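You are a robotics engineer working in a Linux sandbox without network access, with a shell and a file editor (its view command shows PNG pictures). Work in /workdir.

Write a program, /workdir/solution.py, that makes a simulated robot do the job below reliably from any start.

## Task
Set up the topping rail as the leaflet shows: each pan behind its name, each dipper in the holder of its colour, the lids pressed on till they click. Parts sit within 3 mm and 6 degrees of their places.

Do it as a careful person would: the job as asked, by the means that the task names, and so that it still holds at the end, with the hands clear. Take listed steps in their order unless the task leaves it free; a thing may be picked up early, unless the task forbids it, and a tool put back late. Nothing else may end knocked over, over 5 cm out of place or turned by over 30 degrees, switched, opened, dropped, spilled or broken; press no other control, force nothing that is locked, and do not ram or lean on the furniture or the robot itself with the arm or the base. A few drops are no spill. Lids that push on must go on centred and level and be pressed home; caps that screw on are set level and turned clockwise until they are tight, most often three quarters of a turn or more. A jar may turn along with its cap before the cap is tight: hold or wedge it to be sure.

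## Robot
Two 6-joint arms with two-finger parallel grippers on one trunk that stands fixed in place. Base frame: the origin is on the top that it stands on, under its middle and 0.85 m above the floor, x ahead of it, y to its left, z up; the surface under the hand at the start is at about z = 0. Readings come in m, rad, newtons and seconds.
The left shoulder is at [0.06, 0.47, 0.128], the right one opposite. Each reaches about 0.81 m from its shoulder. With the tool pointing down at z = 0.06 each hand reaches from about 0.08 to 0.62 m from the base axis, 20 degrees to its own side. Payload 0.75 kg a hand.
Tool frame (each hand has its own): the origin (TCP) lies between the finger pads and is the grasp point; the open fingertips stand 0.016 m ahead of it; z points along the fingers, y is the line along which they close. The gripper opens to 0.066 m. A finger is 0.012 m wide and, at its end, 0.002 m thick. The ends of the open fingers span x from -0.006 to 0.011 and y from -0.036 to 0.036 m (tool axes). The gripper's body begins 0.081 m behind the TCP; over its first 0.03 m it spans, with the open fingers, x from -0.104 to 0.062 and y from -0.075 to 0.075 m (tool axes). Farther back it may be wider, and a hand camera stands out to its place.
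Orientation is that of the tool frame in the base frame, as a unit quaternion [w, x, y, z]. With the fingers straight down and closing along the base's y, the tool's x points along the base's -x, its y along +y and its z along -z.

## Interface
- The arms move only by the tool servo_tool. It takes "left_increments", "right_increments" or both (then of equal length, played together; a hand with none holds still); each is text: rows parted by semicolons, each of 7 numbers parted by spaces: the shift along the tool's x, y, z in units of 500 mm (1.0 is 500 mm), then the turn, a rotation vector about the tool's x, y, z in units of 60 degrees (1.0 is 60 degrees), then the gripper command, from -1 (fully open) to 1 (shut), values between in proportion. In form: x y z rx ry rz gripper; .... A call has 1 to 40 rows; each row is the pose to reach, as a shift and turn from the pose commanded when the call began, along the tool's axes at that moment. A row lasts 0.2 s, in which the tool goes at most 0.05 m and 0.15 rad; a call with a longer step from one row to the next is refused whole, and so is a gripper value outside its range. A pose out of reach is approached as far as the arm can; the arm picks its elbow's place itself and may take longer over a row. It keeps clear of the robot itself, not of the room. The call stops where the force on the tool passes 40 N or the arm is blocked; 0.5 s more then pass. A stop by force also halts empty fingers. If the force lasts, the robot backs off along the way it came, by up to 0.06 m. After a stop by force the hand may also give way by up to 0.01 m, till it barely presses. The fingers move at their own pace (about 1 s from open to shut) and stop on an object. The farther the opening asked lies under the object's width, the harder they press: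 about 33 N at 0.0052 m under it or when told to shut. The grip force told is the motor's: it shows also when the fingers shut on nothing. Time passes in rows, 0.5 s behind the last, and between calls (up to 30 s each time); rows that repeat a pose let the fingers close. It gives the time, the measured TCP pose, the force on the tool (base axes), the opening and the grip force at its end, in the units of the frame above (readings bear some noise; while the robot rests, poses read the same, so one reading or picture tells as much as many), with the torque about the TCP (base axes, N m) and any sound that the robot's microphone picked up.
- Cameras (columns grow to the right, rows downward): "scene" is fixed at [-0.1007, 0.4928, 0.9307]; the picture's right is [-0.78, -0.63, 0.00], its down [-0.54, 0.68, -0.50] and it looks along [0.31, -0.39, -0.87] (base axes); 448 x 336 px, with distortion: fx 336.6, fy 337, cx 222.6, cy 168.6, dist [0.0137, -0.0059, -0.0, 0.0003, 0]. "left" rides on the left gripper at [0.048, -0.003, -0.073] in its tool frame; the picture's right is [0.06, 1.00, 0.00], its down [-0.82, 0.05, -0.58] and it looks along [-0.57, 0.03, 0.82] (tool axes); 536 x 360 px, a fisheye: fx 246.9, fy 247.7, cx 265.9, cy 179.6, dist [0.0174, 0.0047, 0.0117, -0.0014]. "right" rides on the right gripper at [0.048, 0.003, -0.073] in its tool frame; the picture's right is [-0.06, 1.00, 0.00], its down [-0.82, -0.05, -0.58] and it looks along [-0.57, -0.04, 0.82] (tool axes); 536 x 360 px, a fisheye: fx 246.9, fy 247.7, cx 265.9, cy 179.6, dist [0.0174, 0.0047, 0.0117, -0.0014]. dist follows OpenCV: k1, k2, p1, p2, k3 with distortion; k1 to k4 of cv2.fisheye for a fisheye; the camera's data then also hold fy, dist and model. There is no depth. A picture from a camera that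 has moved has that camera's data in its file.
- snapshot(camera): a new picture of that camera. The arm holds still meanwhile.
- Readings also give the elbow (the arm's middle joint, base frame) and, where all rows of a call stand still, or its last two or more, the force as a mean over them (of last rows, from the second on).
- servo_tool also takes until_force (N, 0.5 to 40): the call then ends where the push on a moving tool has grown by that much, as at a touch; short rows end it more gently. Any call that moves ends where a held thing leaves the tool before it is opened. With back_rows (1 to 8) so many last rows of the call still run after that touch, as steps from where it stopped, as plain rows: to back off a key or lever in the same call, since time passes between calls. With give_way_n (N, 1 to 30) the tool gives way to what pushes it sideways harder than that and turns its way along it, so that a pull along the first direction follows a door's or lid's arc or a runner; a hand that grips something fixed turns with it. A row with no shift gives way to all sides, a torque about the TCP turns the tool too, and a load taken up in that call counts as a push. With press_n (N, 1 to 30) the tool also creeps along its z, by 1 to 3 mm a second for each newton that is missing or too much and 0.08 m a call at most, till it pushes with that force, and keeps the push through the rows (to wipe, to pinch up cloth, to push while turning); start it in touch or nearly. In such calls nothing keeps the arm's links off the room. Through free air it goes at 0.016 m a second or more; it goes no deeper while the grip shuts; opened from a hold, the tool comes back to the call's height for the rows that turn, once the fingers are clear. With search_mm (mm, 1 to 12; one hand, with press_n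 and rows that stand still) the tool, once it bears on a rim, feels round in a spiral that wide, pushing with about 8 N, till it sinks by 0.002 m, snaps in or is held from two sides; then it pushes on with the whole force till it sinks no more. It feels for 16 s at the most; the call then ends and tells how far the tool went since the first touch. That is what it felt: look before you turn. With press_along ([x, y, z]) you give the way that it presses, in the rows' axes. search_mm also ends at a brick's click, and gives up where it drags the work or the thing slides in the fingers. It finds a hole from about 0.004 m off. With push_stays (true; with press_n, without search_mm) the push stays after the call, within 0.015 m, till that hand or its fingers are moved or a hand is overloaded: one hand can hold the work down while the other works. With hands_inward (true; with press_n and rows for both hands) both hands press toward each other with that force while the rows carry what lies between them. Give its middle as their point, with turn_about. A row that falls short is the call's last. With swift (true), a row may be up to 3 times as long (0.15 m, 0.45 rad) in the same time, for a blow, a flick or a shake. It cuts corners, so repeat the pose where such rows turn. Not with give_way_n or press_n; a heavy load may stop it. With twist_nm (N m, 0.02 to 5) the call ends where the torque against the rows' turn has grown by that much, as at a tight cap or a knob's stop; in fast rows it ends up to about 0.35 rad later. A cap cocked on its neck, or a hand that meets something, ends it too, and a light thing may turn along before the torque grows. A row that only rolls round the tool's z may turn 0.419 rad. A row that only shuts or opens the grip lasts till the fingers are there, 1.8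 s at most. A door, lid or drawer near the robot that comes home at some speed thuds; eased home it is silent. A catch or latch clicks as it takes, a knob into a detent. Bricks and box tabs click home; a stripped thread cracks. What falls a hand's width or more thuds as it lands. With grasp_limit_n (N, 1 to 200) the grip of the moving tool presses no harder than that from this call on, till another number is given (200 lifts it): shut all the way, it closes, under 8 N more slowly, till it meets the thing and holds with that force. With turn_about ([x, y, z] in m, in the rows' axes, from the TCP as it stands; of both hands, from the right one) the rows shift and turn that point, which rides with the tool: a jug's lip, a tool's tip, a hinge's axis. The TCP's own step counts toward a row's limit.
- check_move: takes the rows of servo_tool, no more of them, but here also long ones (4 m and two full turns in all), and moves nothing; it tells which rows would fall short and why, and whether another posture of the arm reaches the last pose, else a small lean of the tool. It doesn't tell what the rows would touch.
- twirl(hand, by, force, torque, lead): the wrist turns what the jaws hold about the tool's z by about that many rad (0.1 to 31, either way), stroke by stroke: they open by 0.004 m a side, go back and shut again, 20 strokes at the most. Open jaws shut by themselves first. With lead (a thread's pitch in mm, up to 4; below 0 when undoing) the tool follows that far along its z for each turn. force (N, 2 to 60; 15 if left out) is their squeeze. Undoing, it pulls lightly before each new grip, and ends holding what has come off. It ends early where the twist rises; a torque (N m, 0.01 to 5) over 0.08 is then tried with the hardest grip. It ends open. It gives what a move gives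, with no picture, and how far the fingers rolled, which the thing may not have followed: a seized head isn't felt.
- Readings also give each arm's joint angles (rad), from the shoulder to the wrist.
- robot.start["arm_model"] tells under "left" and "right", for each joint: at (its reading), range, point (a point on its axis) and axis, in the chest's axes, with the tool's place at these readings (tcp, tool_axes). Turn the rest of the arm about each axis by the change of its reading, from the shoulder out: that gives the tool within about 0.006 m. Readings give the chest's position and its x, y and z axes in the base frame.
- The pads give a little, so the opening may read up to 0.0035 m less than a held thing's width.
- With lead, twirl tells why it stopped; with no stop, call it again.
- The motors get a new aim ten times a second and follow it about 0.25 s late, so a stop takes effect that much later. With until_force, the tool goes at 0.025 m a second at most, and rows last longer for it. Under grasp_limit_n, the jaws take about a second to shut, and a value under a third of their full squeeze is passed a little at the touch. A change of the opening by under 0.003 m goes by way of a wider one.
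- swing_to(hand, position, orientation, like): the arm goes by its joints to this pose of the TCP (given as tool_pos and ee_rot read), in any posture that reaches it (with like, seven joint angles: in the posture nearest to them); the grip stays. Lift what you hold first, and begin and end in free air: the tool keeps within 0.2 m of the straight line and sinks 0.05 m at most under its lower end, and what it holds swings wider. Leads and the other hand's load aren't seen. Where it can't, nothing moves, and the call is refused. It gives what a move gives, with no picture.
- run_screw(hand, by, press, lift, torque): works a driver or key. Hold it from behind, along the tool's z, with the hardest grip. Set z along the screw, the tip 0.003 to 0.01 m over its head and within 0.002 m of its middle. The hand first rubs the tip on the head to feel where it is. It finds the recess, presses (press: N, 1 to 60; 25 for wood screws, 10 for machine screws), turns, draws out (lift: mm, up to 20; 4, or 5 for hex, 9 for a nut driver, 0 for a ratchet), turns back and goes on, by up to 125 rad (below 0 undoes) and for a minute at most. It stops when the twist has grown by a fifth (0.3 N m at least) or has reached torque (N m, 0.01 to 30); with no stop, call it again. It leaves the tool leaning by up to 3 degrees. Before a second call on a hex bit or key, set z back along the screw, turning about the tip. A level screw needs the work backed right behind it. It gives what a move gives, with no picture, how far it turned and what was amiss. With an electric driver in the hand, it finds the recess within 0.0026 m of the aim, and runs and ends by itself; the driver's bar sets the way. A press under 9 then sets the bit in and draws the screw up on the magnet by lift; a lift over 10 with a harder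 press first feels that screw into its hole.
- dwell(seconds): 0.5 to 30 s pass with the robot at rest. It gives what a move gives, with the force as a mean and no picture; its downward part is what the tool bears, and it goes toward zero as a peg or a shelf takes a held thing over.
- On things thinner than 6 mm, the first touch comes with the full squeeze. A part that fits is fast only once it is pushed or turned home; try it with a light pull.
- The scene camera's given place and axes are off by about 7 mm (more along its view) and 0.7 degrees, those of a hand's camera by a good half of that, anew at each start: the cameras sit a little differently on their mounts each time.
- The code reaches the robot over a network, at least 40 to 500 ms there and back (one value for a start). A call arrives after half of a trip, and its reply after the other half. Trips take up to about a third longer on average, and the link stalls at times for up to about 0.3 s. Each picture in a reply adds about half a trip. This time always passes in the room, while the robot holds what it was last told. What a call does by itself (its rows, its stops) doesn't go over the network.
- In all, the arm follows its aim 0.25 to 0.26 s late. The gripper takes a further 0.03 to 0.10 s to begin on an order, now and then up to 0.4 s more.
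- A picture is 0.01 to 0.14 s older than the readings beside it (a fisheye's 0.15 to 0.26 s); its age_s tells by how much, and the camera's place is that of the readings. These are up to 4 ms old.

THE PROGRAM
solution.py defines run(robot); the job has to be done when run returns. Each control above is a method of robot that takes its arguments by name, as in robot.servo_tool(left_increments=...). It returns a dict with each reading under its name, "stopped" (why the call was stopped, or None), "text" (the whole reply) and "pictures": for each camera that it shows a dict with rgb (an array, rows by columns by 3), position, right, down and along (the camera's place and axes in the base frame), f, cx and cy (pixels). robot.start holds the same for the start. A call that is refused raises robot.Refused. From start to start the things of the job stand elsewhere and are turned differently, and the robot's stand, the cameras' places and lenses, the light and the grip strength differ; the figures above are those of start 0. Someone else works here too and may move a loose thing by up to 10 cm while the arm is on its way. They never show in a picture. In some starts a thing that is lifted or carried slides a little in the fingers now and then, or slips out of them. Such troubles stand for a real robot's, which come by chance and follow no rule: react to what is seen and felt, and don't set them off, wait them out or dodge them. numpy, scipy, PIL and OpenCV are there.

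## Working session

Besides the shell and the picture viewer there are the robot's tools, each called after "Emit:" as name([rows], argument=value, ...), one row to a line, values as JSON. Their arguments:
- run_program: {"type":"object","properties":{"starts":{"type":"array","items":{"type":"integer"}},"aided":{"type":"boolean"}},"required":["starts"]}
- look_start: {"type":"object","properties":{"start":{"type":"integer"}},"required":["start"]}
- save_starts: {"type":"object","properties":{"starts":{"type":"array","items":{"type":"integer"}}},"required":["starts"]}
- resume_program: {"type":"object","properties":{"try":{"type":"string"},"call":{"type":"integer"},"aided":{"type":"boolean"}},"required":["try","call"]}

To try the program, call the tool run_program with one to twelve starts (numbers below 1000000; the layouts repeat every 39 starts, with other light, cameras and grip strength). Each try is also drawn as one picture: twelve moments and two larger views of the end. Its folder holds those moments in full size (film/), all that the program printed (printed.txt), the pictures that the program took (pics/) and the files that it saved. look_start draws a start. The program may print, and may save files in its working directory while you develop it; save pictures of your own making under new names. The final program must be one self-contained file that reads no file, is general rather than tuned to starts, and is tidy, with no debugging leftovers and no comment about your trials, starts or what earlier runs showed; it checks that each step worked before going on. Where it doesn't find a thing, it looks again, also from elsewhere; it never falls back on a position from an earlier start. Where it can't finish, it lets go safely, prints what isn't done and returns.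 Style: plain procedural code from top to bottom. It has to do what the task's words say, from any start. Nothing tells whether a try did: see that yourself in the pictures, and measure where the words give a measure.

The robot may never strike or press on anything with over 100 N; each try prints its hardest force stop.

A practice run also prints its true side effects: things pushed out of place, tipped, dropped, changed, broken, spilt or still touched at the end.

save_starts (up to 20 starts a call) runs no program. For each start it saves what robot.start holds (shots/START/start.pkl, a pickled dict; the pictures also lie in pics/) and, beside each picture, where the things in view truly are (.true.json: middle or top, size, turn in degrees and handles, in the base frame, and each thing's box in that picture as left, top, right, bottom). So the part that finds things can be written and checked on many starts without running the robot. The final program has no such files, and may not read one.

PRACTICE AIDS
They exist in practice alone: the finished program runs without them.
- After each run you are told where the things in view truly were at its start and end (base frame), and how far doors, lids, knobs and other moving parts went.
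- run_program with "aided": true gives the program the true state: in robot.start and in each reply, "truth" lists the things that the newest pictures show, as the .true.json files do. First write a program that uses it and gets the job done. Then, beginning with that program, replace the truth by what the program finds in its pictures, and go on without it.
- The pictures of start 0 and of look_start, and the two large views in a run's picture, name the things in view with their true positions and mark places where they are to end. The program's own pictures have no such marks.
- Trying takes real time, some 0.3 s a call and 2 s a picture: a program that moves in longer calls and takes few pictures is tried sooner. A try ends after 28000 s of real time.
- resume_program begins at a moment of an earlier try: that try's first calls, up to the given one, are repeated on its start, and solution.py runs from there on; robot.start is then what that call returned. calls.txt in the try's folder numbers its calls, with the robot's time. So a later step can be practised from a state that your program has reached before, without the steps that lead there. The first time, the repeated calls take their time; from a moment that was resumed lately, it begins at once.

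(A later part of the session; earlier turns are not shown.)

```bash
cd /workdir; cat src/d_see.py src/e_find.py
```

```text
# ---------------------------------------------------------------- pictures

SLOPE_UNIT = 0.01


def to_pixels(view, camera, points):
    X = (points - camera[:3, 3]) @ camera[:3, :3]
    r = np.hypot(X[..., 0], X[..., 1]) + 1e-12
    angle = np.arctan2(r, X[..., 2])
    scale = angle * np.polyval(view["bend"], np.minimum(angle, 1.3) ** 2) / r
    return view["middle"] + view["focal"] * X[..., :2] * scale[..., None]


def look_up(image, pixels):
    shape = pixels.shape[:-1]
    found = cv2.remap(image, pixels.reshape(shape[0], -1, 2).astype(np.float32), None, cv2.INTER_LINEAR)
    return found.reshape(shape + image.shape[2:])


def soft_step(values, low, high):
    return np.clip((values - low) / (high - low), 0, 1)


def colour_maps(rgb):
    """How well each pixel fits each colour, from 0 to 1."""
    r, g, b = cv2.split(cv2.GaussianBlur(rgb.astype(np.float32), (0, 0), 1.0))
    light = (r + g + b) / 3
    total = 3 * light + 15
    red = soft_step((r - g - np.abs(g - b)) / total, 0.02, 0.09)
    plain = 1 - soft_step(np.ptp([r, g, b], axis=0) / total, 0.07, 0.12)
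    return {"red": red, "yellow": soft_step((g - b - 2 * np.maximum(g - r, 0)) / total, 0.07, 0.15) * (1 - red),
            "blue": soft_step((b - r) / total, 0.12, 0.22), "green": soft_step((g - np.maximum(r, b)) / total, 0.03, 0.08),
            "black": soft_step(-light, -52, -32) * (1 - red), "white": soft_step(light, 110, 160) * plain,
            "paper": soft_step(light, 95, 130) * soft_step((r - b) / total, -0.02, 0.0)}


def softened(rgb):
    return cv2.GaussianBlur(16 * np.sqrt(rgb.astype(np.float32) + 8), (0, 0), 0.7)


def make_view(picture, hand, opening, errors):
    """A hand camera's picture with its lens, the motors' angles, its slopes and the part clear of the fingers."""
    left, _, right = np.linalg.svd(np.c_[picture["right"], picture["down"], picture["along"]])
    rgb = np.asarray(picture["rgb"])
    view = {"hand": hand, "joints": joints_at(hand, pose(picture["position"], left @ right) @ inverse(MOUNT[hand])),
            "bend": np.r_[picture["dist"][::-1], 1], "middle": np.array([picture["cx"], picture["cy"]]),
            "focal": np.array([picture["f"], picture["fy"]]), "rgb": rgb}
    rows, columns = np.indices(rgb.shape[:2])
    hidden = (np.hypot(columns - picture["cx"], rows - picture["cy"]) > 1.1 * picture["f"]).astype(np.uint8)
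    for side in (-1, 1):
        outline = to_pixels(view, true_mount(hand, errors), finger_points(opening, side))
        cv2.fillConvexPoly(hidden, cv2.convexHull(np.round(outline).astype(np.int32)), 1)
    view["clear"] = 1 - cv2.dilate(hidden, np.ones((7, 7), np.uint8)).astype(np.float32)
    slopes = [cv2.Sobel(softened(rgb), cv2.CV_32F, 1 - k, k, scale=0.125) for k in (0, 1)]
    view["slopes"] = [np.round(slope / SLOPE_UNIT).astype(np.int16) for slope in slopes]
    view["grain"] = 0.5 * np.median(np.sqrt((slopes[0] ** 2).mean(2))[view["clear"] > 0])
    view["camera"] = true_camera(hand, view["joints"], errors)
    return view


def shadowed(eye, points, solids):
    """Which points lie behind one of the boxes (pose, low corner, high corner), seen from eye."""
    hit = np.zeros(len(points), bool)
    for T, low, high in solids:
        start = (eye - T[:3, 3]) @ T[:3, :3]
        way = (points - eye) @ T[:3, :3] + 1e-12
        a, b = (np.array(low) + 4e-4 - start) / way, (np.array(high) - 4e-4 - start) / way
        enter, leave = np.minimum(a, b).max(1), np.maximum(a, b).min(1)
        hit |= (enter < leave) & (enter < 1) & (leave > 0)
    return hit


def solids_of(shape, T):
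    return [(T, low, high) for low, high in shape["opaque"]]


def visible_edges(view, shape, T, others):
    """The edge points that a view shows: places, pixels, pixel normals, and pixels moved per step of T."""
    rows, camera, eye = shape["edges"], view["camera"], view["camera"][:3, 3]
    points = carry(T, rows[:, :3])
    along, first, second = (rows[:, k:k + 3] @ T[:3, :3].T for k in (3, 6, 9))
    sight = unit(eye - points)
    front1, front2 = (first * sight).sum(1) >= 0, (second * sight).sum(1) >= 0
    outline = front1 != front2
    side = unit(np.cross(along, sight))
    side *= np.sign((side * (first + second)).sum(1))[:, None]
    points = points + rows[:, 12:13] * np.where(outline[:, None], side, unit(first + second))
    keep = (outline | front1 & (rows[:, 13] == 0)) & (np.abs((along * sight).sum(1)) < 0.96)
    pixels = to_pixels(view, camera, points)
    keep &= look_up(view["clear"], pixels[:, None])[:, 0] > 0.99
    keep &= ~shadowed(eye, points, solids_of(shape, T) + others)
    points, pixels, along = points[keep], pixels[keep], along[keep]
    motion = (to_pixels(view, camera, points[:, None] + 1e-5 * np.eye(3)) - pixels[:, None]) / 1e-5
    tangent = unit(np.einsum("ni,nij->nj", along, motion))
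    normal = np.c_[tangent[:, 1], -tangent[:, 0]]
    gain = np.einsum("nij,nj->ni", motion, normal)
    return points, pixels, normal, np.c_[gain, np.cross(points - T[:3, 3], gain)]


def edge_peaks(view, pixels, normal, reach):
    """Offsets (pixels along the normal) and strengths of the strongest edges near each point."""
    steps, count = np.arange(-reach, reach + 1), np.arange(len(pixels))[:, None]
    tangent = np.c_[-normal[:, 1], normal[:, 0]]
    grid = (pixels[:, None, None] + steps[None, :, None, None] * normal[:, None, None]
            + np.arange(-2, 3)[None, None, :, None] * tangent[:, None, None])
    slope = sum(look_up(view["slopes"][k], grid).mean(2) * normal[:, k, None, None] for k in (0, 1))
    slope = SLOPE_UNIT * np.sqrt((slope ** 2).mean(2)) * (look_up(view["clear"], grid[:, :, 2]) > 0.5)
    inner = slope[:, 1:-1]
    peaks = np.where((inner > slope[:, :-2]) & (inner >= slope[:, 2:]), inner, 0)
    best = np.argsort(-peaks, 1)[:, :5]
    before, at, after = slope[count, best], slope[count, best + 1], slope[count, best + 2]
    shift = np.clip(0.5 * (before - after) / np.minimum(before - 2 * at + after, -1e-6), -0.5, 0.5)
    return steps[best + 1] + shift, np.maximum(peaks[count, best] - view["grain"], 0)


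def matched(offsets, strengths, expected, spread):
    """The offset that each point is drawn to, and its weight (0 to 1)."""
    share = strengths / (strengths + 2) * np.exp(-0.5 * ((offsets - expected[:, None]) / spread) ** 2)
    total = share.sum(1) + 1e-9
    return (share * offsets).sum(1) / total, np.minimum(1, 1.3 * total / (total + 0.3))


def spread_of(across, up, tilt, yaw):
    """Covariance of a pose's step, from its deviations in m and degrees."""
    return np.diag(np.r_[across, across, up, np.radians([tilt, tilt, yaw])] ** 2)


def likely_poses(views, shape, T, spread, others):
    """A few poses, drawn at random about T, at which many of the shape's edges meet edges of the pictures."""
    draws = np.random.default_rng(0).standard_normal((2000, 6)) * np.linspace(0, 1.5, 2000)[:, None] ** 0.5
    steps, merit = draws @ np.linalg.cholesky(spread).T, 0.0
    turns, count = Rotation.from_rotvec(steps[:, 3:]).as_matrix(), 0
    for view in views:
        points, _, normal, _ = visible_edges(view, shape, T, others)
        if len(points) < 8:
            continue
        pick = slice(None, None, 1 + len(points) * len(views) // 200)
        moved = (points[pick] - T[:3, 3]) @ turns.transpose(0, 2, 1) + T[:3, 3] + steps[:, None, :3]
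        pixels = to_pixels(view, view["camera"], moved)
        slope = sum(look_up(cv2.GaussianBlur(view["slopes"][k], (0, 0), 2.0), pixels) * normal[pick, k, None]
                    for k in (0, 1))
        slope = SLOPE_UNIT * np.sqrt((slope ** 2).mean(2))
        merit = merit + (slope / (slope + 1.5) * look_up(view["clear"], pixels)).sum(1)
        count += pixels.shape[1]
    best = np.argsort(-merit / max(count, 1) + 0.002 * (draws ** 2).sum(1))[:4]
    return [nudged(T, steps[k]) for k in best]


def snap_to_edges(views, shape, T, prior, spread, others, widths):
    """Draws T onto the pictures' edges. Gives the pose, its information matrix and the share of matched points."""
    stiffness, information, share = np.linalg.inv(spread), np.zeros((6, 6)), 0.0
    for width in widths:
        found = []
        for view in views:
            _, pixels, normal, gain = visible_edges(view, shape, T, others)
            if len(pixels) >= 8:
                found.append((gain,) + edge_peaks(view, pixels, normal, int(2.5 * width + 2)))
        if not found:
            return T, np.zeros((6, 6)), 0.0
        gain, offsets, strengths = (np.vstack(column) for column in zip(*found))
        step, pull, trust = np.zeros(6), stiffness @ gap(prior, T), 0.3 / width ** 2
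        for _ in range(5):
            offset, weight = matched(offsets, strengths, gain @ step, width)
            information = trust * gain.T @ (gain * weight[:, None])
            step = np.linalg.solve(information + stiffness, trust * gain.T @ (weight * offset) + pull)
        T, share = nudged(T, step), weight.sum() / (len(weight) + 5)
    return T, information, share


def fit(views, shape, T, spread, others=()):
    """The pose near T (within spread) at which the shape best fits the views, as snap_to_edges gives it."""
    others, tries = list(others), []
    for start in [T] + likely_poses(views, shape, T, spread, others):
        found, _, share = snap_to_edges(views, shape, start, T, spread, others, (3.0, 2.0, 1.3))
        step = gap(found, T)
        tries.append((share - 0.003 * step @ np.linalg.solve(spread, step), found))
    return snap_to_edges(views, shape, max(tries, key=lambda t: t[0])[1], T, spread, others, (1.3, 1.0, 1.0))


# ---------------------------------------------------------------- finding things from above
# Pictures are laid onto level planes over the counter; a shape's marks are then slid over these maps.

CELL, DIRECTIONS, MARGIN = 0.002, 12, 125
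MAP_X, MAP_Y = np.arange(-0.06, 0.72, CELL), np.arange(-0.76, 0.66, CELL)


def edge_layers(image, grain):
    """Edge strength (0 to 1) of a map for each direction of the edge."""
    dx, dy = (cv2.Sobel(image, cv2.CV_32F, k, 1 - k, scale=0.125) for k in (0, 1))
    xx, xy, yy = (cv2.blur((a * b).mean(2), (3, 3)) for a, b in ((dx, dx), (dx, dy), (dy, dy)))
    angle = (np.arange(DIRECTIONS, dtype=np.float32) * np.pi / DIRECTIONS)[:, None, None]
    across = np.sqrt(np.abs(xx * np.sin(angle) ** 2 - xy * np.sin(2 * angle) + yy * np.cos(angle) ** 2))
    strength = np.maximum(across - 1.5 * np.roll(across, DIRECTIONS // 2, 0) - 0.5 * grain, 0)
    return strength / (strength + 1.0)


def map_of(views, name, z, others):
    """The mean of the views' edges or of one colour (0 to 255), laid onto the plane at height z."""
    total = np.zeros((DIRECTIONS if name == "edge" else 1, len(MAP_X), len(MAP_Y)), np.float32)
    weights = np.full(total.shape[1:], 0.03, np.float32)
    for view in views:
        eye = view["camera"][:3, 3]
        window = tuple(slice(*np.searchsorted(axis, [at - 0.3, at + 0.3])) for axis, at in zip((MAP_X, MAP_Y), eye))
        points = np.stack(np.broadcast_arrays(MAP_X[window[0], None], MAP_Y[window[1]], z), -1)
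        pixels, few = to_pixels(view, view["camera"], points), points[::4, ::4]
        open_to_view = ~shadowed(eye, few.reshape(-1, 3), others).reshape(few.shape[:2])
        weight = look_up(view["clear"], pixels) * cv2.resize(open_to_view.astype(np.float32), points.shape[1::-1])
        weight = cv2.erode(weight, np.ones((3, 3))) * ((eye[2] - z) / np.linalg.norm(points - eye, axis=2)) ** 6
        if name == "edge":
            layers = edge_layers(look_up(softened(view["rgb"]), pixels), view["grain"])
        else:
            layers = look_up(colour_maps(view["rgb"])[name], pixels)
        total[(slice(None),) + window] += layers * weight
        weights[window] += weight
    layers = [cv2.convertScaleAbs(cv2.GaussianBlur(layer / weights, (0, 0), 0.7), alpha=255) for layer in total]
    return np.pad(layers, ((0, 0), (MARGIN, MARGIN), (MARGIN, MARGIN)))


def candidates(views, marks, others, maps, count, yaws=range(0, 360, 4), level=0.003):
    """The best places for a set of marks, as (merit, pose), best first. maps keeps the maps made so far."""
    best = np.full((len(MAP_X), len(MAP_Y)), -1, np.float32)
    best_yaw = np.zeros_like(best)
    for yaw in np.radians(yaws):
        merit, turn = np.zeros_like(best), spin(2, yaw)
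        for name, rows, weight in marks:
            part = np.zeros_like(best)
            for row in rows:
                key = (name, round(row[2] + level, 3))
                if key not in maps:
                    maps[key] = map_of(views, *key, others)
                i, j = MARGIN + np.round((turn @ row[:3])[:2] / CELL).astype(int)
                layer = round((yaw + np.arctan2(row[4], row[3])) / np.pi * DIRECTIONS) % DIRECTIONS if name == "edge" else 0
                part += maps[key][layer, i:i + len(MAP_X), j:j + len(MAP_Y)]
            merit += part * np.float32(weight / len(rows) / 255)
        best_yaw[merit > best] = yaw
        best = np.maximum(best, merit)
    found = []
    for _ in range(count):
        i, j = np.unravel_index(best.argmax(), best.shape)
        found.append((best[i, j], flat(MAP_X[i], MAP_Y[j], level, best_yaw[i, j])))
        best[np.hypot(MAP_X[:, None] - MAP_X[i], MAP_Y - MAP_Y[j]) < 0.03] = -1
    return found
```

```bash
cd /workdir; cat src/f_move.py src/g_survey.py
```

```text
# ---------------------------------------------------------------- room for the hand

HAND_BODY = np.vstack([shell(*part) for part in (box(0.032, 0.076, -0.108, -0.078, 0.002), box(0.028, 0.03, -0.15, -0.11, -0.01),
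                                                 box(0.032, 0.024, -0.135, -0.083, -0.073),
                                                 box(0.014, 0.012, -0.097, -0.069, 0.048))])
PARKED = {hand: pose((0.27, 0.47 * SIDE[hand], 0.27), pointing(0)) for hand in HANDS}
COUNTER = (pose(), *box(2, 2, -1, 0))


def column(x, y, radius, top):
    return [(flat(x, y, 0, yaw), *box(radius, 0.414 * radius, 0, top)) for yaw in np.arange(4) * np.pi / 4]


# The robot's own mast and feet.
BODY = (column(0, 0, 0.046, 0.06) + [(pose(), *box(0.14, 0.03, 0, 1.0, -0.112))]
        + [part for hand in HANDS for size in ((0.1, 0.02), (0.06, 0.15)) for part in column(*SHOULDER[hand][:2], *size)])


def stacked(solids):
    """Boxes as arrays of axes, middles and half sizes."""
    return (np.array([T[:3, :3] for T, _, _ in solids]), np.array([carry(T, (a + b) / 2) for T, a, b in solids]),
            np.array([(b - a) / 2 for _, a, b in solids]))


def distances(points, boxes):
    """Each point's distance from the nearest box (below zero inside); far boxes count as 0.07 m away."""
    axes, middles, halves = boxes
    low, high = points.min(0), points.max(0)
    reach = (np.abs(axes) @ halves[..., None])[..., 0] + (high - low) / 2 + 0.07
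    near = (np.abs(middles - (low + high) / 2) < reach).all(1)
    beyond = np.abs((points - middles[near, None]) @ axes[near]) - halves[near, None]
    return (np.linalg.norm(np.maximum(beyond, 0), axis=2) + np.minimum(beyond.max(2), 0)).min(0, initial=0.07)


def obstacles(job, hand, but=None):
    """Everything but one thing that this hand must keep off, with the other arm parked."""
    solids = [COUNTER, (pose(), *box(0.22, 0.085, 0.13, 0.7, 0.16, -0.47 * SIDE[hand]))] + BODY
    solids += [(thing["pose"], *part) for thing in job["things"] if thing is not but for part in thing["shape"]["solid"]]
    return stacked(solids)


def finger_room(T, opening, boxes):
    return distances(carry(T, np.vstack([finger_points(opening, side) for side in (-1, 1)])), boxes).min()


def foot_room(hand, T, opening):
    """How far the fingers are from the room about the arm's foot that the robot keeps them out of."""
    points = carry(T, np.vstack([finger_points(opening, side) for side in (-1, 1)]))
    return np.linalg.norm(points[points[:, 2] < 0.095, :2] - SHOULDER[hand][:2], axis=1).min(initial=1) - 0.111


def arm_room(job, hand, T, boxes):
    """Clearance of the hand's body, the wrist and the forearm."""
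    elbow = elbow_and_tool(hand, motor_joints(hand, T, job["errors"][hand]))[0]
    wrist = carry(T, [0, 0, -WRIST_TO_TCP])
    links = np.vstack([carry(T, [0, 0, -0.17]), np.linspace(wrist, elbow, 9)[:7]])
    return min(distances(carry(T, HAND_BODY), boxes).min(), distances(links, boxes).min() - 0.033)


def strain(job, hand, T, spare=0.0):
    """How awkward a pose is for the arm: 0 when easy, infinite when the joints haven't so much to spare."""
    joints = motor_joints(hand, T, job["errors"][hand])
    slack = min(np.minimum(joints - JOINT_LOW, JOINT_HIGH - joints).min() - 0.03, (joints[2] - 0.4) / 2, joints[4] - 0.2)
    return np.inf if slack < spare else 4 * max(0.0, 1 - joints[2]) ** 2 + max(0.0, 0.7 - joints[4])


# ---------------------------------------------------------------- ways

def polar(job, hand, T):
    """A pose as bearing and distance from the shoulder, height, roll (the wrist's way round) and lean."""
    x, y = T[:2, 3] - SHOULDER[hand][:2]
    M, bearing = T[:3, :3] @ pointing(0), np.arctan2(y, x)
    wrist = SIDE[hand] * motor_joints(hand, T, job["errors"][hand])[5]
    roll = wrist + (yaw_of(M) - bearing - wrist + np.pi) % (2 * np.pi) - np.pi
    return np.r_[bearing, np.hypot(x, y), T[2, 3], roll, Rotation.from_matrix(spin(2, -yaw_of(M)) @ M).as_rotvec()[:2]]


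def from_polar(hand, p):
    place = np.r_[SHOULDER[hand][:2] + p[1] * np.array([np.cos(p[0]), np.sin(p[0])]), p[2]]
    return pose(place, spin(2, p[0] + p[3]) @ Rotation.from_rotvec([p[4], p[5], 0]).as_matrix() @ pointing(0))


def way_through(hand, stops, stride=0.03):
    way = []
    for a, b in zip(stops, stops[1:]):
        d = b - a
        rows = max(np.linalg.norm([d[0] * max(a[1], b[1]), d[1], d[2]]) / stride,
                   np.linalg.norm([d[0] + d[3], d[4], d[5]]) / 0.125, abs(d[3]) / 0.15)
        way += [from_polar(hand, p) for p in np.linspace(a, b, int(np.ceil(rows)) + 1)[1:]]
    return way or [from_polar(hand, stops[-1])]


def detours(ends, hang):
    """Stops to try between two polar poses: straight up and over, then none, then others drawn at random."""
    for height, radius in product((0.108, 0.135, 0.16, 0.19), (1.0, 0.5, 0.44)):
        yield [np.r_[p[0], min(p[1], radius), max(p[2], height + hang), p[3:]] for p in ends]
    yield []
    random = np.random.default_rng(0)
    for _ in range(300):
        height, radius, stops = random.uniform(0.1, 0.2) + hang, random.uniform(0.35, 0.7), []
        for p in ends:
            aside = p + random.normal(0, 1, 6) * [0.03, 0.015, 0, 0.05, 0.05, 0.05]
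            aside[2] += random.uniform(0, 0.8) * max(0.0, height - p[2])
            stops.append([aside, np.r_[aside[0], min(aside[1], radius), max(p[2], height), aside[3:]]])
        yield stops[0] + stops[1][::-1]


def find_way(job, hand, start, goal, boxes, opening, load=None):
    """Poses from start to goal that keep clear, with the load's points (tool frame) too; None if there are none."""
    def room(T):
        gaps = [arm_room(job, hand, T, boxes), finger_room(T, opening, boxes)]
        return min(gaps if load is None else gaps + [distances(carry(T, load), boxes).min()])

    def safety(T):
        wanted = min(0.018, *(there + 0.2 * np.linalg.norm(T[:3, 3] - end[:3, 3]) for end, there in rooms))
        return (room(T) - touching) / (wanted - touching) if strain(job, hand, T) < np.inf else 0.0

    rooms = [(T, room(T)) for T in (start, goal)]
    touching = min(0.0, *(there - 0.002 for _, there in rooms))
    ends = [polar(job, hand, T) for T in (start, goal)]
    hang = FINGERTIP + 0.025 if load is None else max(FINGERTIP, start[2, 3] - carry(start, load)[:, 2].min())
    best, best_way = 0.3, None
    for stops in detours(ends, hang):
        way, least = way_through(hand, ends[:1] + stops + ends[1:]), 0.9
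        for T in way:
            least = min(least, safety(T))
            if least <= best:
                break
        if least > best:
            best, best_way = least, way
        if best == 0.9:
            break
    note("way", hand, len(stops), best) if best < 0.9 else None #dbg
    return best_way


# ---------------------------------------------------------------- moving
# The joints sag and stick. So each is aimed beyond its goal: by its sag, by its friction in the direction in which
# it last went (its heading), and by a trim that is learnt anew at each place of work.

LOADS = {"pack": 0.7, "bar": 0.4, "pan": 1.0, "lid": 0.2, "dipper": 0.25}
HOP, LEAST_HOP = 0.024, np.array([6, 22, 20, 9, 15, 8]) * 1e-3
EASING = (1, 1, 0.7, 0.45, 0.26, 0.12, 0.035, 0, 0)


class Trouble(Exception):
    """A step that didn't work."""


def call(job, control, **arguments):
    try:
        reply = getattr(job["robot"], control)(**arguments)
    except job["robot"].Refused as refusal:
        raise Trouble(f"the robot refused: {refusal}") from None
    job["reading"].update(reply)
    job["heard"] += str(reply.get("heard", ""))
    note("heard", job["robot"].count, reply["heard"]) if "heard" in reply else None #dbg
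    return reply


def read_pose(job, hand):
    w, x, y, z = job["reading"][hand + "_ee_rot"]
    return pose(job["reading"][hand + "_tool_pos"], Rotation.from_quat([x, y, z, w]).as_matrix())


def read_joints(job, hand):
    return joints_at(hand, nudged(read_pose(job, hand), job["offset"][hand]))


def read_opening(job, hand):
    return job["reading"][hand + "_grip_width"]


def tool_now(job, hand):
    return true_tool(hand, read_joints(job, hand), job["errors"][hand])


def start_afresh(job, hand):
    """Takes the arm's readings as what it was last told."""
    job["aim"][hand], job["goal"][hand] = read_pose(job, hand), tool_now(job, hand)
    job["joints"][hand], job["heading"][hand] = read_joints(job, hand), np.zeros(6)


def rows_text(job, hand, poses, opening):
    """The rows for servo_tool or check_move; their turns run on smoothly, also past half a turn."""
    grip, rows, last = np.clip(1 - 2 * opening / WIDEST, -1, 1), [], np.zeros(3)
    for T in poses:
        shift, turn = gap(inverse(job["aim"][hand]) @ T, pose()).reshape(2, 3)
        last = min((turn, turn - 2 * np.pi * unit(turn)), key=lambda other: np.linalg.norm(other - last))
        rows.append(" ".join(f"{v:.5f}" for v in (*shift / 0.5, *np.degrees(last) / 60, grip)))
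    return {hand + "_increments": ";".join(rows)}


def in_reach(job, hand, way, opening):
    """Asks the robot whether the hand can go this way from where it is."""
    rows = rows_text(job, hand, [tool_at(hand, motor_joints(hand, T, job["errors"][hand])) for T in way], opening)
    text = call(job, "check_move", **rows)["text"]
    note("REACH", len(way), text[:12], text[text.find("("):][:100]) if "short" in text else None #dbg
    return "short" not in text


def play(job, hand, aims):
    """Sends the motors through these poses."""
    rows, last = [], job["aim"][hand]
    for aim in aims:
        step = gap(aim, last)
        count = int(max(np.linalg.norm(step[:3]) / 0.048, np.linalg.norm(step[3:]) / 0.145)) + 1
        rows += [nudged(last, step * (k + 1) / count) for k in range(count)]
        last = aim
    for first in range(0, len(rows), 20):
        reply = call(job, "servo_tool", **rows_text(job, hand, rows[first:first + 20], job["opening"][hand]))
        job["aim"][hand] = rows[first:first + 20][-1]
        if reply["stopped"] or "out of reach" in reply["text"]:
            note("STOP", job["robot"].count, hand, reply["stopped"], [line for line in reply["text"].splitlines() if "out of reach" in line]) #dbg
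            start_afresh(job, hand)
            raise Trouble(f"the {hand} arm was stopped: {reply['stopped'] or 'out of reach'}")


def lead(job, hand, joints):
    load = LOADS[job["held"][hand]["kind"]] if job["held"][hand] else 0.0
    reach = np.linalg.norm((carry(tool_at(hand, joints), [0, 0, -0.12]) - SHOULDER[hand])[:2])
    sag = np.array([0, 0.01 - (0.035 + 0.018 * load) * reach, -0.002 - 0.008 * load, 0, 0, 0])
    friction = np.array([0.003, 0.004 + 0.014 * reach + 0.003 * load, 0.006 + 0.002 * load, 0.003, 0.004, 0.004])
    return sag + job["heading"][hand] * friction + job["trim"][hand]


def drive(job, hand, rows, goal):
    """Takes the joints through these rows of angles, which end with the tool at goal."""
    aims = []
    for joints in rows:
        job["heading"][hand] = np.clip(job["heading"][hand] + (joints - job["joints"][hand]) / 0.0015, -1, 1)
        job["joints"][hand] = joints
        aims.append(tool_at(hand, joints + lead(job, hand, joints)))
    job["goal"][hand] = goal
    play(job, hand, aims)


def follow(job, hand, way):
    drive(job, hand, [motor_joints(hand, T, job["errors"][hand]) for T in way], way[-1])


def size_of(step):
    return max(np.linalg.norm(step[:3]), 0.12 * np.linalg.norm(step[3:]))


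def eased(start, goal):
    """Poses on the straight line to goal, ever closer together."""
    step = gap(start, goal)
    count = int(np.sqrt(size_of(step) / 0.00045)) + 1
    return [nudged(goal, step * (k / count) ** 2) for k in range(count - 1, 0, -1)] + [goal, goal]


def slide(job, hand, goal):
    follow(job, hand, eased(job["goal"][hand], goal))


def miss_of(T, goal):
    """How far a pose is from goal, with less regard to its height."""
    step = gap(goal, T)
    return max(np.linalg.norm(step[:2]), 0.25 * abs(step[2]), 0.07 * np.linalg.norm(step[3:]))


def settle(job, hand, goal, within, tries=4):
    """Comes down onto goal, each time from the same side and with a better trim, until the tool is there."""
    joints, above = (motor_joints(hand, T, job["errors"][hand]) for T in (goal, raised(goal, HOP)))
    hop = job["side"][hand] * np.maximum(job["side"][hand] * (above - joints), LEAST_HOP)
    for attempt in range(tries):
        step = gap(job["goal"][hand], raised(goal, HOP))
        count = int(size_of(step) / 0.017)
        way = [nudged(raised(goal, HOP), step * k / (count + 1)) for k in range(count, 0, -1)]
        rows = [motor_joints(hand, T, job["errors"][hand]) for T in way]
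        drive(job, hand, rows + [joints + share * hop for share in EASING], goal)
        note("  settle", job["robot"].count, gap(goal, tool_now(job, hand)) * 1e3, (joints - read_joints(job, hand)) * 1e3) #dbg
        correction = np.clip(joints - read_joints(job, hand), -0.015, 0.015)
        if job["reading"][hand + "_force"][2] > 11 and gap(tool_now(job, hand), goal)[2] > 0.0035:
            raise Trouble(f"the {hand} hand bears on something")
        if miss_of(tool_now(job, hand), goal) < within:
            return
        job["trim"][hand] = np.clip(job["trim"][hand] + (0.6 if attempt else 0.9) * correction, -0.03, 0.03)
    if miss_of(tool_now(job, hand), goal) > 0.004:
        raise Trouble(f"the {hand} hand doesn't get to its goal")


def set_opening(job, hand, opening):
    job["opening"][hand] = opening
    play(job, hand, [job["aim"][hand]] * 2)


def park(job, hand):
    if job["goal"][hand] is not PARKED[hand]:
        go(job, hand, PARKED[hand])


def go(job, hand, goal):
    """Takes a hand to a pose round whatever is in the way, after parking the other one."""
    if goal is not PARKED[hand]:
        park(job, OTHER[hand])
    held = job["held"][hand]
    load = carry(held["in_hand"], held["shape"]["hull"]) if held else None
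    way = find_way(job, hand, job["goal"][hand], goal, obstacles(job, hand, held), read_opening(job, hand), load)
    if way is None:
        raise Trouble(f"no free way for the {hand} hand")
    joints, above = (motor_joints(hand, T, job["errors"][hand]) for T in (goal, raised(goal, 0.001)))
    job["side"][hand], job["trim"][hand] = np.where(above < joints, -1, 1), np.zeros(6)
    last = gap(([job["goal"][hand]] + way)[-2], goal)
    follow(job, hand, way[:-1] + [nudged(goal, share * last) for share in (0.4, 0.12)] + [goal, goal])
    note("  went", job["robot"].count, gap(goal, tool_now(job, hand)) * 1e3) if held else None #dbg


def rise(job, hand, height):
    """Lifts the hand straight up by height, or as far as it easily gets."""
    lifts = [raised(job["goal"][hand], share * height) for share in (1, 0.8, 0.6, 0.4, 0.2)]
    slide(job, hand, next((T for T in lifts if strain(job, hand, T, 0.02) < np.inf), job["goal"][hand]))


def look(job, hand):
    picture = call(job, "snapshot", camera=hand)["pictures"][hand]
    view = make_view(picture, hand, read_opening(job, hand), job["errors"][hand])
    offset = gap(tool_at(hand, view["joints"]), read_pose(job, hand))
    job["offset"][hand] = 0.7 * job["offset"][hand] + 0.3 * offset
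    view["call"] = job["robot"].count #dbg
    return view
# ---------------------------------------------------------------- calibration on the rail

RAIL = SHAPES["rail", None]
SIGHTING_NOISE = np.diag([0.0003 ** 2] * 3 + [0.0012 ** 2] * 3)


def rail_by_rings(view):
    """The rail's pose in one view of an uncalibrated camera, found from its red and yellow holders."""
    ring, hole = circle(0, 0, 0.027, 0.0225), np.vstack([circle(0, 0, 0.027, r, n=8) for r in (0.008, 0.036)])
    red, yellow = (candidates([view], [(colour, ring, 1), (colour, hole, -1)], [], {}, 4, yaws=[0])
                   for colour in ("red", "yellow"))
    fits = []
    for red_merit, at_red in red:
        for yellow_merit, at_yellow in yellow:
            x, y = (at_red - at_yellow)[:2, 3]
            if min(red_merit, yellow_merit) > 0.25 and abs(np.hypot(x, y) - 0.09) < 0.014:
                guess = flat(*at_yellow[:2, 3], 0, np.arctan2(y, x)) @ pose((0, -HOLDER_Y, 0))
                fits.append(fit([view], RAIL, guess, spread_of(0.004, 0.01, 3, 2.5)))
    return max(fits, key=lambda found: found[2], default=(None, None, 0.0))


def rail_slopes(hand, joints, errors, seen):
    """How the rail's pose as a camera sees it changes with all that is calibrated."""
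    base, J = true_camera(hand, joints, errors) @ seen, np.zeros((6, 37))
    for k, step in enumerate(1e-5 * np.eye(17)):
        J[:, 17 * HANDS.index(hand) + k] = gap(true_camera(hand, joints, errors + step) @ seen, base) / 1e-5
    J[[0, 1, 5], [34, 35, 36]] = -1
    return base, J


def calibrate(job, rail, sightings):
    """Fits both arms' errors and the rail's pose to the sightings. Gives their covariance and each misfit."""
    stiffness = np.r_[ERROR_SIZES, ERROR_SIZES, 1, 1, 1] ** -2.0
    for _ in range(5):
        H, misfits = np.diag(stiffness), []
        pull = -stiffness * np.r_[job["errors"]["left"], job["errors"]["right"], 0, 0, 0]
        for hand, joints, seen, information in sightings:
            there, J = rail_slopes(hand, joints, job["errors"][hand], seen)
            miss, W = gap(there, rail["pose"]), np.linalg.solve(np.eye(6) + information @ SIGHTING_NOISE, information)
            misfits.append(miss @ W @ miss)
            W = W / (1 + misfits[-1] / 20)
            H, pull = H + J.T @ W @ J, pull - J.T @ W @ miss
        step = np.linalg.solve(H, pull)
        job["errors"] = {hand: job["errors"][hand] + step[17 * k:17 * k + 17] for k, hand in enumerate(HANDS)}
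        rail["pose"] = nudged(rail["pose"], np.r_[step[34:36], 0, 0, 0, step[36]])
    return np.linalg.inv(H), np.array(misfits)


def camera_at(place, axes):
    """The tool pose that has the camera at this place."""
    return pose(np.array(place) - axes @ [0.048, 0, -0.073], axes)


def viewpoints(job, hand, target, count, distances_away):
    """Safe poses of varied roll and lean from which the hand's camera sees a point."""
    random, boxes, found = job["random"], obstacles(job, hand), []
    for k in range(count):
        for attempt in range(200):
            roll = 2 * np.pi * (k + random.uniform(-0.02, 0.02) * attempt + 0.5) / count - np.pi
            bearing = np.arctan2(*(target - SHOULDER[hand])[1::-1])
            axes = pointing(bearing + roll, random.uniform(-0.5, 0.3), random.uniform(-0.35, 0.35))
            sight = axes @ spin(1, -random.uniform(0.2, 0.4)) @ UP
            T = camera_at(target - random.uniform(*distances_away) * sight, axes)
            if (T[2, 3] > 0.165 and strain(job, hand, T, 0.1) < 0.4 and arm_room(job, hand, T, boxes) > 0.03
                    and overreach(job, T) < max(0.0, target[0] - back_line(job)) + 0.001):
                found.append(T)
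                break
    return found


def back_line(job):
    """Whatever isn't part of the job stands at the back of the counter, in line with the leaflet."""
    return min((thing["pose"][0, 3] - 0.03 for thing in job["things"] if thing["kind"] == "leaflet"), default=0.47)


def overreach(job, T):
    points = carry(T, HAND_BODY)
    return max(0.0, points[points[:, 2] < 0.36, 0].max(initial=0.0) - back_line(job))


def tour(job, hand, poses):
    """Views from as many of the poses as the hand can get to."""
    for T in poses:
        if strain(job, hand, T, 0.07) < np.inf:
            try:
                go(job, hand, T)
            except Trouble as trouble:
                note("tour", trouble) #dbg
                continue
            yield look(job, hand)


def new_thing(kind, colour, T):
    return {"kind": kind, "colour": colour, "shape": SHAPES[kind, colour], "pose": T, "place": None}


def learn_arms(job):
    """Finds the rail and calibrates each arm on pictures of it. Gives the pictures."""
    views, sightings, rail, covariance = [], [], None, None
    for hand in HANDS:
        good = 0
        for attempt in range(5):
            middle = carry(rail["pose"], [0, 0, 0.04]) if rail else np.array([0.32, -0.04 + 0.04 * attempt, 0.04])
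            for view in tour(job, hand, viewpoints(job, hand, middle, 5, (0.22, 0.33))):
                views.append(view)
                share = 0.0
                if any(sighting[0] == hand for sighting in sightings):
                    J = rail_slopes(hand, view["joints"], job["errors"][hand], inverse(view["camera"]) @ rail["pose"])[1]
                    T, information, share = fit([view], RAIL, rail["pose"], 2 * J @ covariance @ J.T + 9 * SIGHTING_NOISE)
                if share < 0.6:
                    T, information, share = rail_by_rings(view)
                note("cal", hand, view["call"], share) #dbg
                if share >= 0.6:
                    if rail is None:
                        rail = new_thing("rail", None, flat(*T[:2, 3], 0, yaw_of(T)))
                        job["things"].append(rail)
                    sightings.append((hand, view["joints"], inverse(view["camera"]) @ T, information))
                    covariance, misfits = calibrate(job, rail, sightings)
                    good = sum(sighting[0] == hand and misfit < 25 for sighting, misfit in zip(sightings, misfits))
            if good >= 9:
                break
        if good < 5:
            raise Trouble(f"the {hand} camera didn't find the rail")
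    note("misfits", misfits, "rail", rail["pose"][:2, 3], np.degrees(yaw_of(rail["pose"])), job["errors"]["left"] * 1e3, job["errors"]["right"] * 1e3) #dbg
    job["rail"] = rail
    return [dict(view, camera=true_camera(view["hand"], view["joints"], job["errors"][view["hand"]])) for view in views]


# ---------------------------------------------------------------- the survey

# Where the camera goes (x, y, z) and the hand's yaw and lean in degrees.
SURVEY = {"left": [(0.27, 0.10, 0.35, 0, -15), (0.37, 0.12, 0.30, 20, 0), (0.36, 0.30, 0.34, 0, -15),
                   (0.25, 0.40, 0.34, 0, -15), (0.17, 0.25, 0.33, -60, -25), (0.10, 0.24, 0.33, -130, -20),
                   (0.17, 0.06, 0.33, -160, -20), (0.33, 0.09, 0.30, -110, -15)],
          "right": [(0.27, -0.11, 0.35, 0, -15), (0.38, -0.13, 0.30, -20, 0), (0.47, -0.32, 0.33, 0, -10),
                    (0.40, -0.56, 0.33, 0, -15), (0.28, -0.52, 0.33, -20, -20), (0.28, -0.32, 0.33, 30, -20),
                    (0.12, -0.28, 0.33, 130, -20), (0.14, -0.10, 0.33, 160, -20), (0.33, -0.13, 0.30, 110, -15)]}
WANTED = {("leaflet", None): 1, **{("pan", colour): 1 for colour in SLOT_X}, ("pack", None): 2, ("lid", None): 3,
          **{("dipper", colour): 1 for colour in SLOT_X}, ("bar", None): 2}


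def survey_poses(hand, shift=0.0):
    return [camera_at((x - shift, y, z), pointing(np.radians(yaw) + 10 * shift, np.radians(lean)))
            for x, y, z, yaw, lean in SURVEY[hand]]


def screens(job, but=None):
    """The opaque boxes of all things but one."""
    return [solid for thing in job["things"] if thing is not but for solid in solids_of(thing["shape"], thing["pose"])]


def best_views(views, shape, T, others, count=5):
    def worth(view):
        away = np.linalg.norm(view["camera"][:3, 3] - T[:3, 3])
        return len(visible_edges(view, shape, T, others)[0]) / away ** 2 if away < 0.6 else 0

    return sorted(views, key=worth)[-count:]


def cap_sign(views, T, others):
    """How plainly the views show a cap at the end of an ice pack to which T's x points; below zero for none."""
    x, y = np.meshgrid(np.arange(0.055, 0.0615, 0.001), np.linspace(-0.018, 0.018, 37))
    points, flanks, signs = carry(T, np.stack([x, y, np.full_like(x, 0.012)], -1)), np.abs(y[:, 0]) > 0.0095, []
    for view in views:
        eye, pixels = view["camera"][:3, 3], to_pixels(view, view["camera"], points)
        sight = carry(inverse(T), eye) - [0.055, 0, 0.012]
        if (np.linalg.norm(sight) < 0.42 and unit(sight)[0] > -0.15 and abs(unit(sight)[1]) < 0.6
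                and look_up(view["clear"], pixels).min() > 0.99 and not shadowed(eye, points[::6, 3], others).any()):
            tone = look_up(softened(view["rgb"]), pixels).reshape(len(y), -1)
            slope, mean = np.polyfit(y[flanks, 0], tone[flanks], 1)
            rest = (tone - y[:, :1] * slope - mean) ** 2
            signs.append(np.sqrt(rest[np.abs(y[:, 0]) < 0.0075].mean()) / (np.sqrt(rest[flanks].mean()) + 0.5))
    return np.log(np.median(signs or [3.0]) / 3 + 0.01)


def search(job, views, least, level=0.003):
    """Adds the missing things that the views show at this level with at least this score. Gives doubtful places."""
    maps, doubtful = {}, []
    for kind, colour in dict.fromkeys(missing(job)):
        shape, others, found = SHAPES[kind, colour], screens(job), []
        taken = [(thing["pose"], *part) for thing in job["things"] for part in thing["shape"]["opaque"]]
        if level < 0.01:
            taken += [(thing["pose"], low - 0.02 * UP, high + 0.02 * UP) for thing in job["things"]
                      for low, high in thing["shape"]["solid"] if not (job["lost"] and thing is job["rail"])]
        taken = stacked(BODY + taken)
        for merit, T in candidates(views, shape["marks"], solids_of(RAIL, job["rail"]["pose"]), maps, 25, level=level):
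            if (merit < 0.5 or len(found) > 5 or distances(carry(T, shape["core"]), taken).min() < -0.004
                    or level > 0.01 and not is_on_rail(job, {"pose": T})):
                continue
            tilt = 3 if kind == "pack" or job["lost"] else 0.5
            spread = spread_of(0.003, 0.003, tilt, 6 if kind in ("dipper", "leaflet") else 3)
            T, _, share = fit(best_views(views, shape, T, others), shape, T, spread, others)
            note("  cand", kind, colour, T[:3, 3] * 1e3, round(np.degrees(yaw_of(T))), "%.2f %.2f" % (merit, share)) #dbg
            found.append((merit + share + 0.35 * (kind == "leaflet"), T))
        for score, T in sorted(found, key=lambda entry: -entry[0]):
            twin = any(np.linalg.norm(thing["pose"][:3, 3] - T[:3, 3]) < 0.02 for thing in job["things"])
            if twin or (kind, colour) not in missing(job):
                continue
            if score > least:
                note("found", kind, colour, T[:3, 3] * 1e3, round(np.degrees(yaw_of(T))), "tilt %.1f" % np.degrees(tilt_of(T)), "%.2f" % score) #dbg
                job["things"].append(new_thing(kind, colour, T))
            elif score > 1.2:
                doubtful.append((score, T[:3, 3]))
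    return [point for _, point in sorted(doubtful, key=lambda entry: -entry[0])]


def search_closely(job, views, level=0.003):
    """Takes what the views show plainly, and looks closer at the doubtful places before it takes any more."""
    for point in search(job, views, 1.65, level)[:2 + len(missing(job))]:
        views += look_at(job, hands_for(point)[0], point, 3, (0.2, 0.25))
    search(job, views, 1.45, level)


def missing(job):
    known = [(thing["kind"], thing["colour"]) for thing in job["things"]]
    return [name for name, count in WANTED.items() for _ in range(count - known.count(name))]


def hands_for(point):
    return sorted(HANDS, key=lambda hand: np.linalg.norm(point - SHOULDER[hand]))


def look_at(job, hand, point, count, distances_away):
    return list(tour(job, hand, viewpoints(job, hand, point, count, distances_away)))


def find_caps(job, views):
    """Turns each loose ice pack's frame so that its x points to the cap; looks closer where that isn't plain."""
    for pack in (thing for thing in job["things"] if thing["kind"] == "pack" and not thing["place"]):
        for attempt in range(3):
            ends, point = (pack["pose"], pack["pose"] @ flat(0, 0, 0, np.pi)), pack["pose"][:3, 3]
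            signs = [cap_sign(views, T, screens(job, pack)) for T in ends]
            note("cap", np.array(signs)) #dbg
            pack["pose"] = ends[np.argmax(signs)]
            if max(signs) > 0.3 and np.ptp(signs) > 0.8:
                break
            views = views + look_at(job, hands_for(point)[attempt == 1], point, 3, (0.22, 0.27))


def search_rail(job, views):
    """Finds the rail anew after it was shifted. Tells whether the views show it."""
    rail, fits = job["rail"], []
    yaws = np.degrees(yaw_of(rail["pose"])) + np.arange(-30, 31, 1.5)
    others = [solid for thing in job["things"] if thing is not rail and not is_on_rail(job, thing)
              for solid in solids_of(thing["shape"], thing["pose"])]
    for _, T in candidates(views, RAIL["marks"], [], {}, 3, yaws, 0.0):
        fits.append(fit(best_views(views, RAIL, T, others), RAIL, T, spread_of(0.004, 0.0007, 0.15, 1.5), others))
    T, _, share = max(fits, key=lambda found: found[2])
    note("search rail", [round(f[2], 2) for f in fits], gap(T, rail["pose"]) * 1e3) #dbg
    if share > 0.56:
        move_rail(job, T)
    return share > 0.56


def on_rail(job, T):
    return inverse(job["rail"]["pose"]) @ T


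def is_on_rail(job, thing):
    x, y = on_rail(job, thing["pose"])[:2, 3]
    return abs(x) < 0.14 and abs(y) < 0.088 and not any(thing is held for held in job["held"].values())


def move_rail(job, T):
    for thing, seat in [(thing, on_rail(job, thing["pose"])) for thing in job["things"] if is_on_rail(job, thing)]:
        thing["pose"] = T if thing is job["rail"] else T @ seat
```

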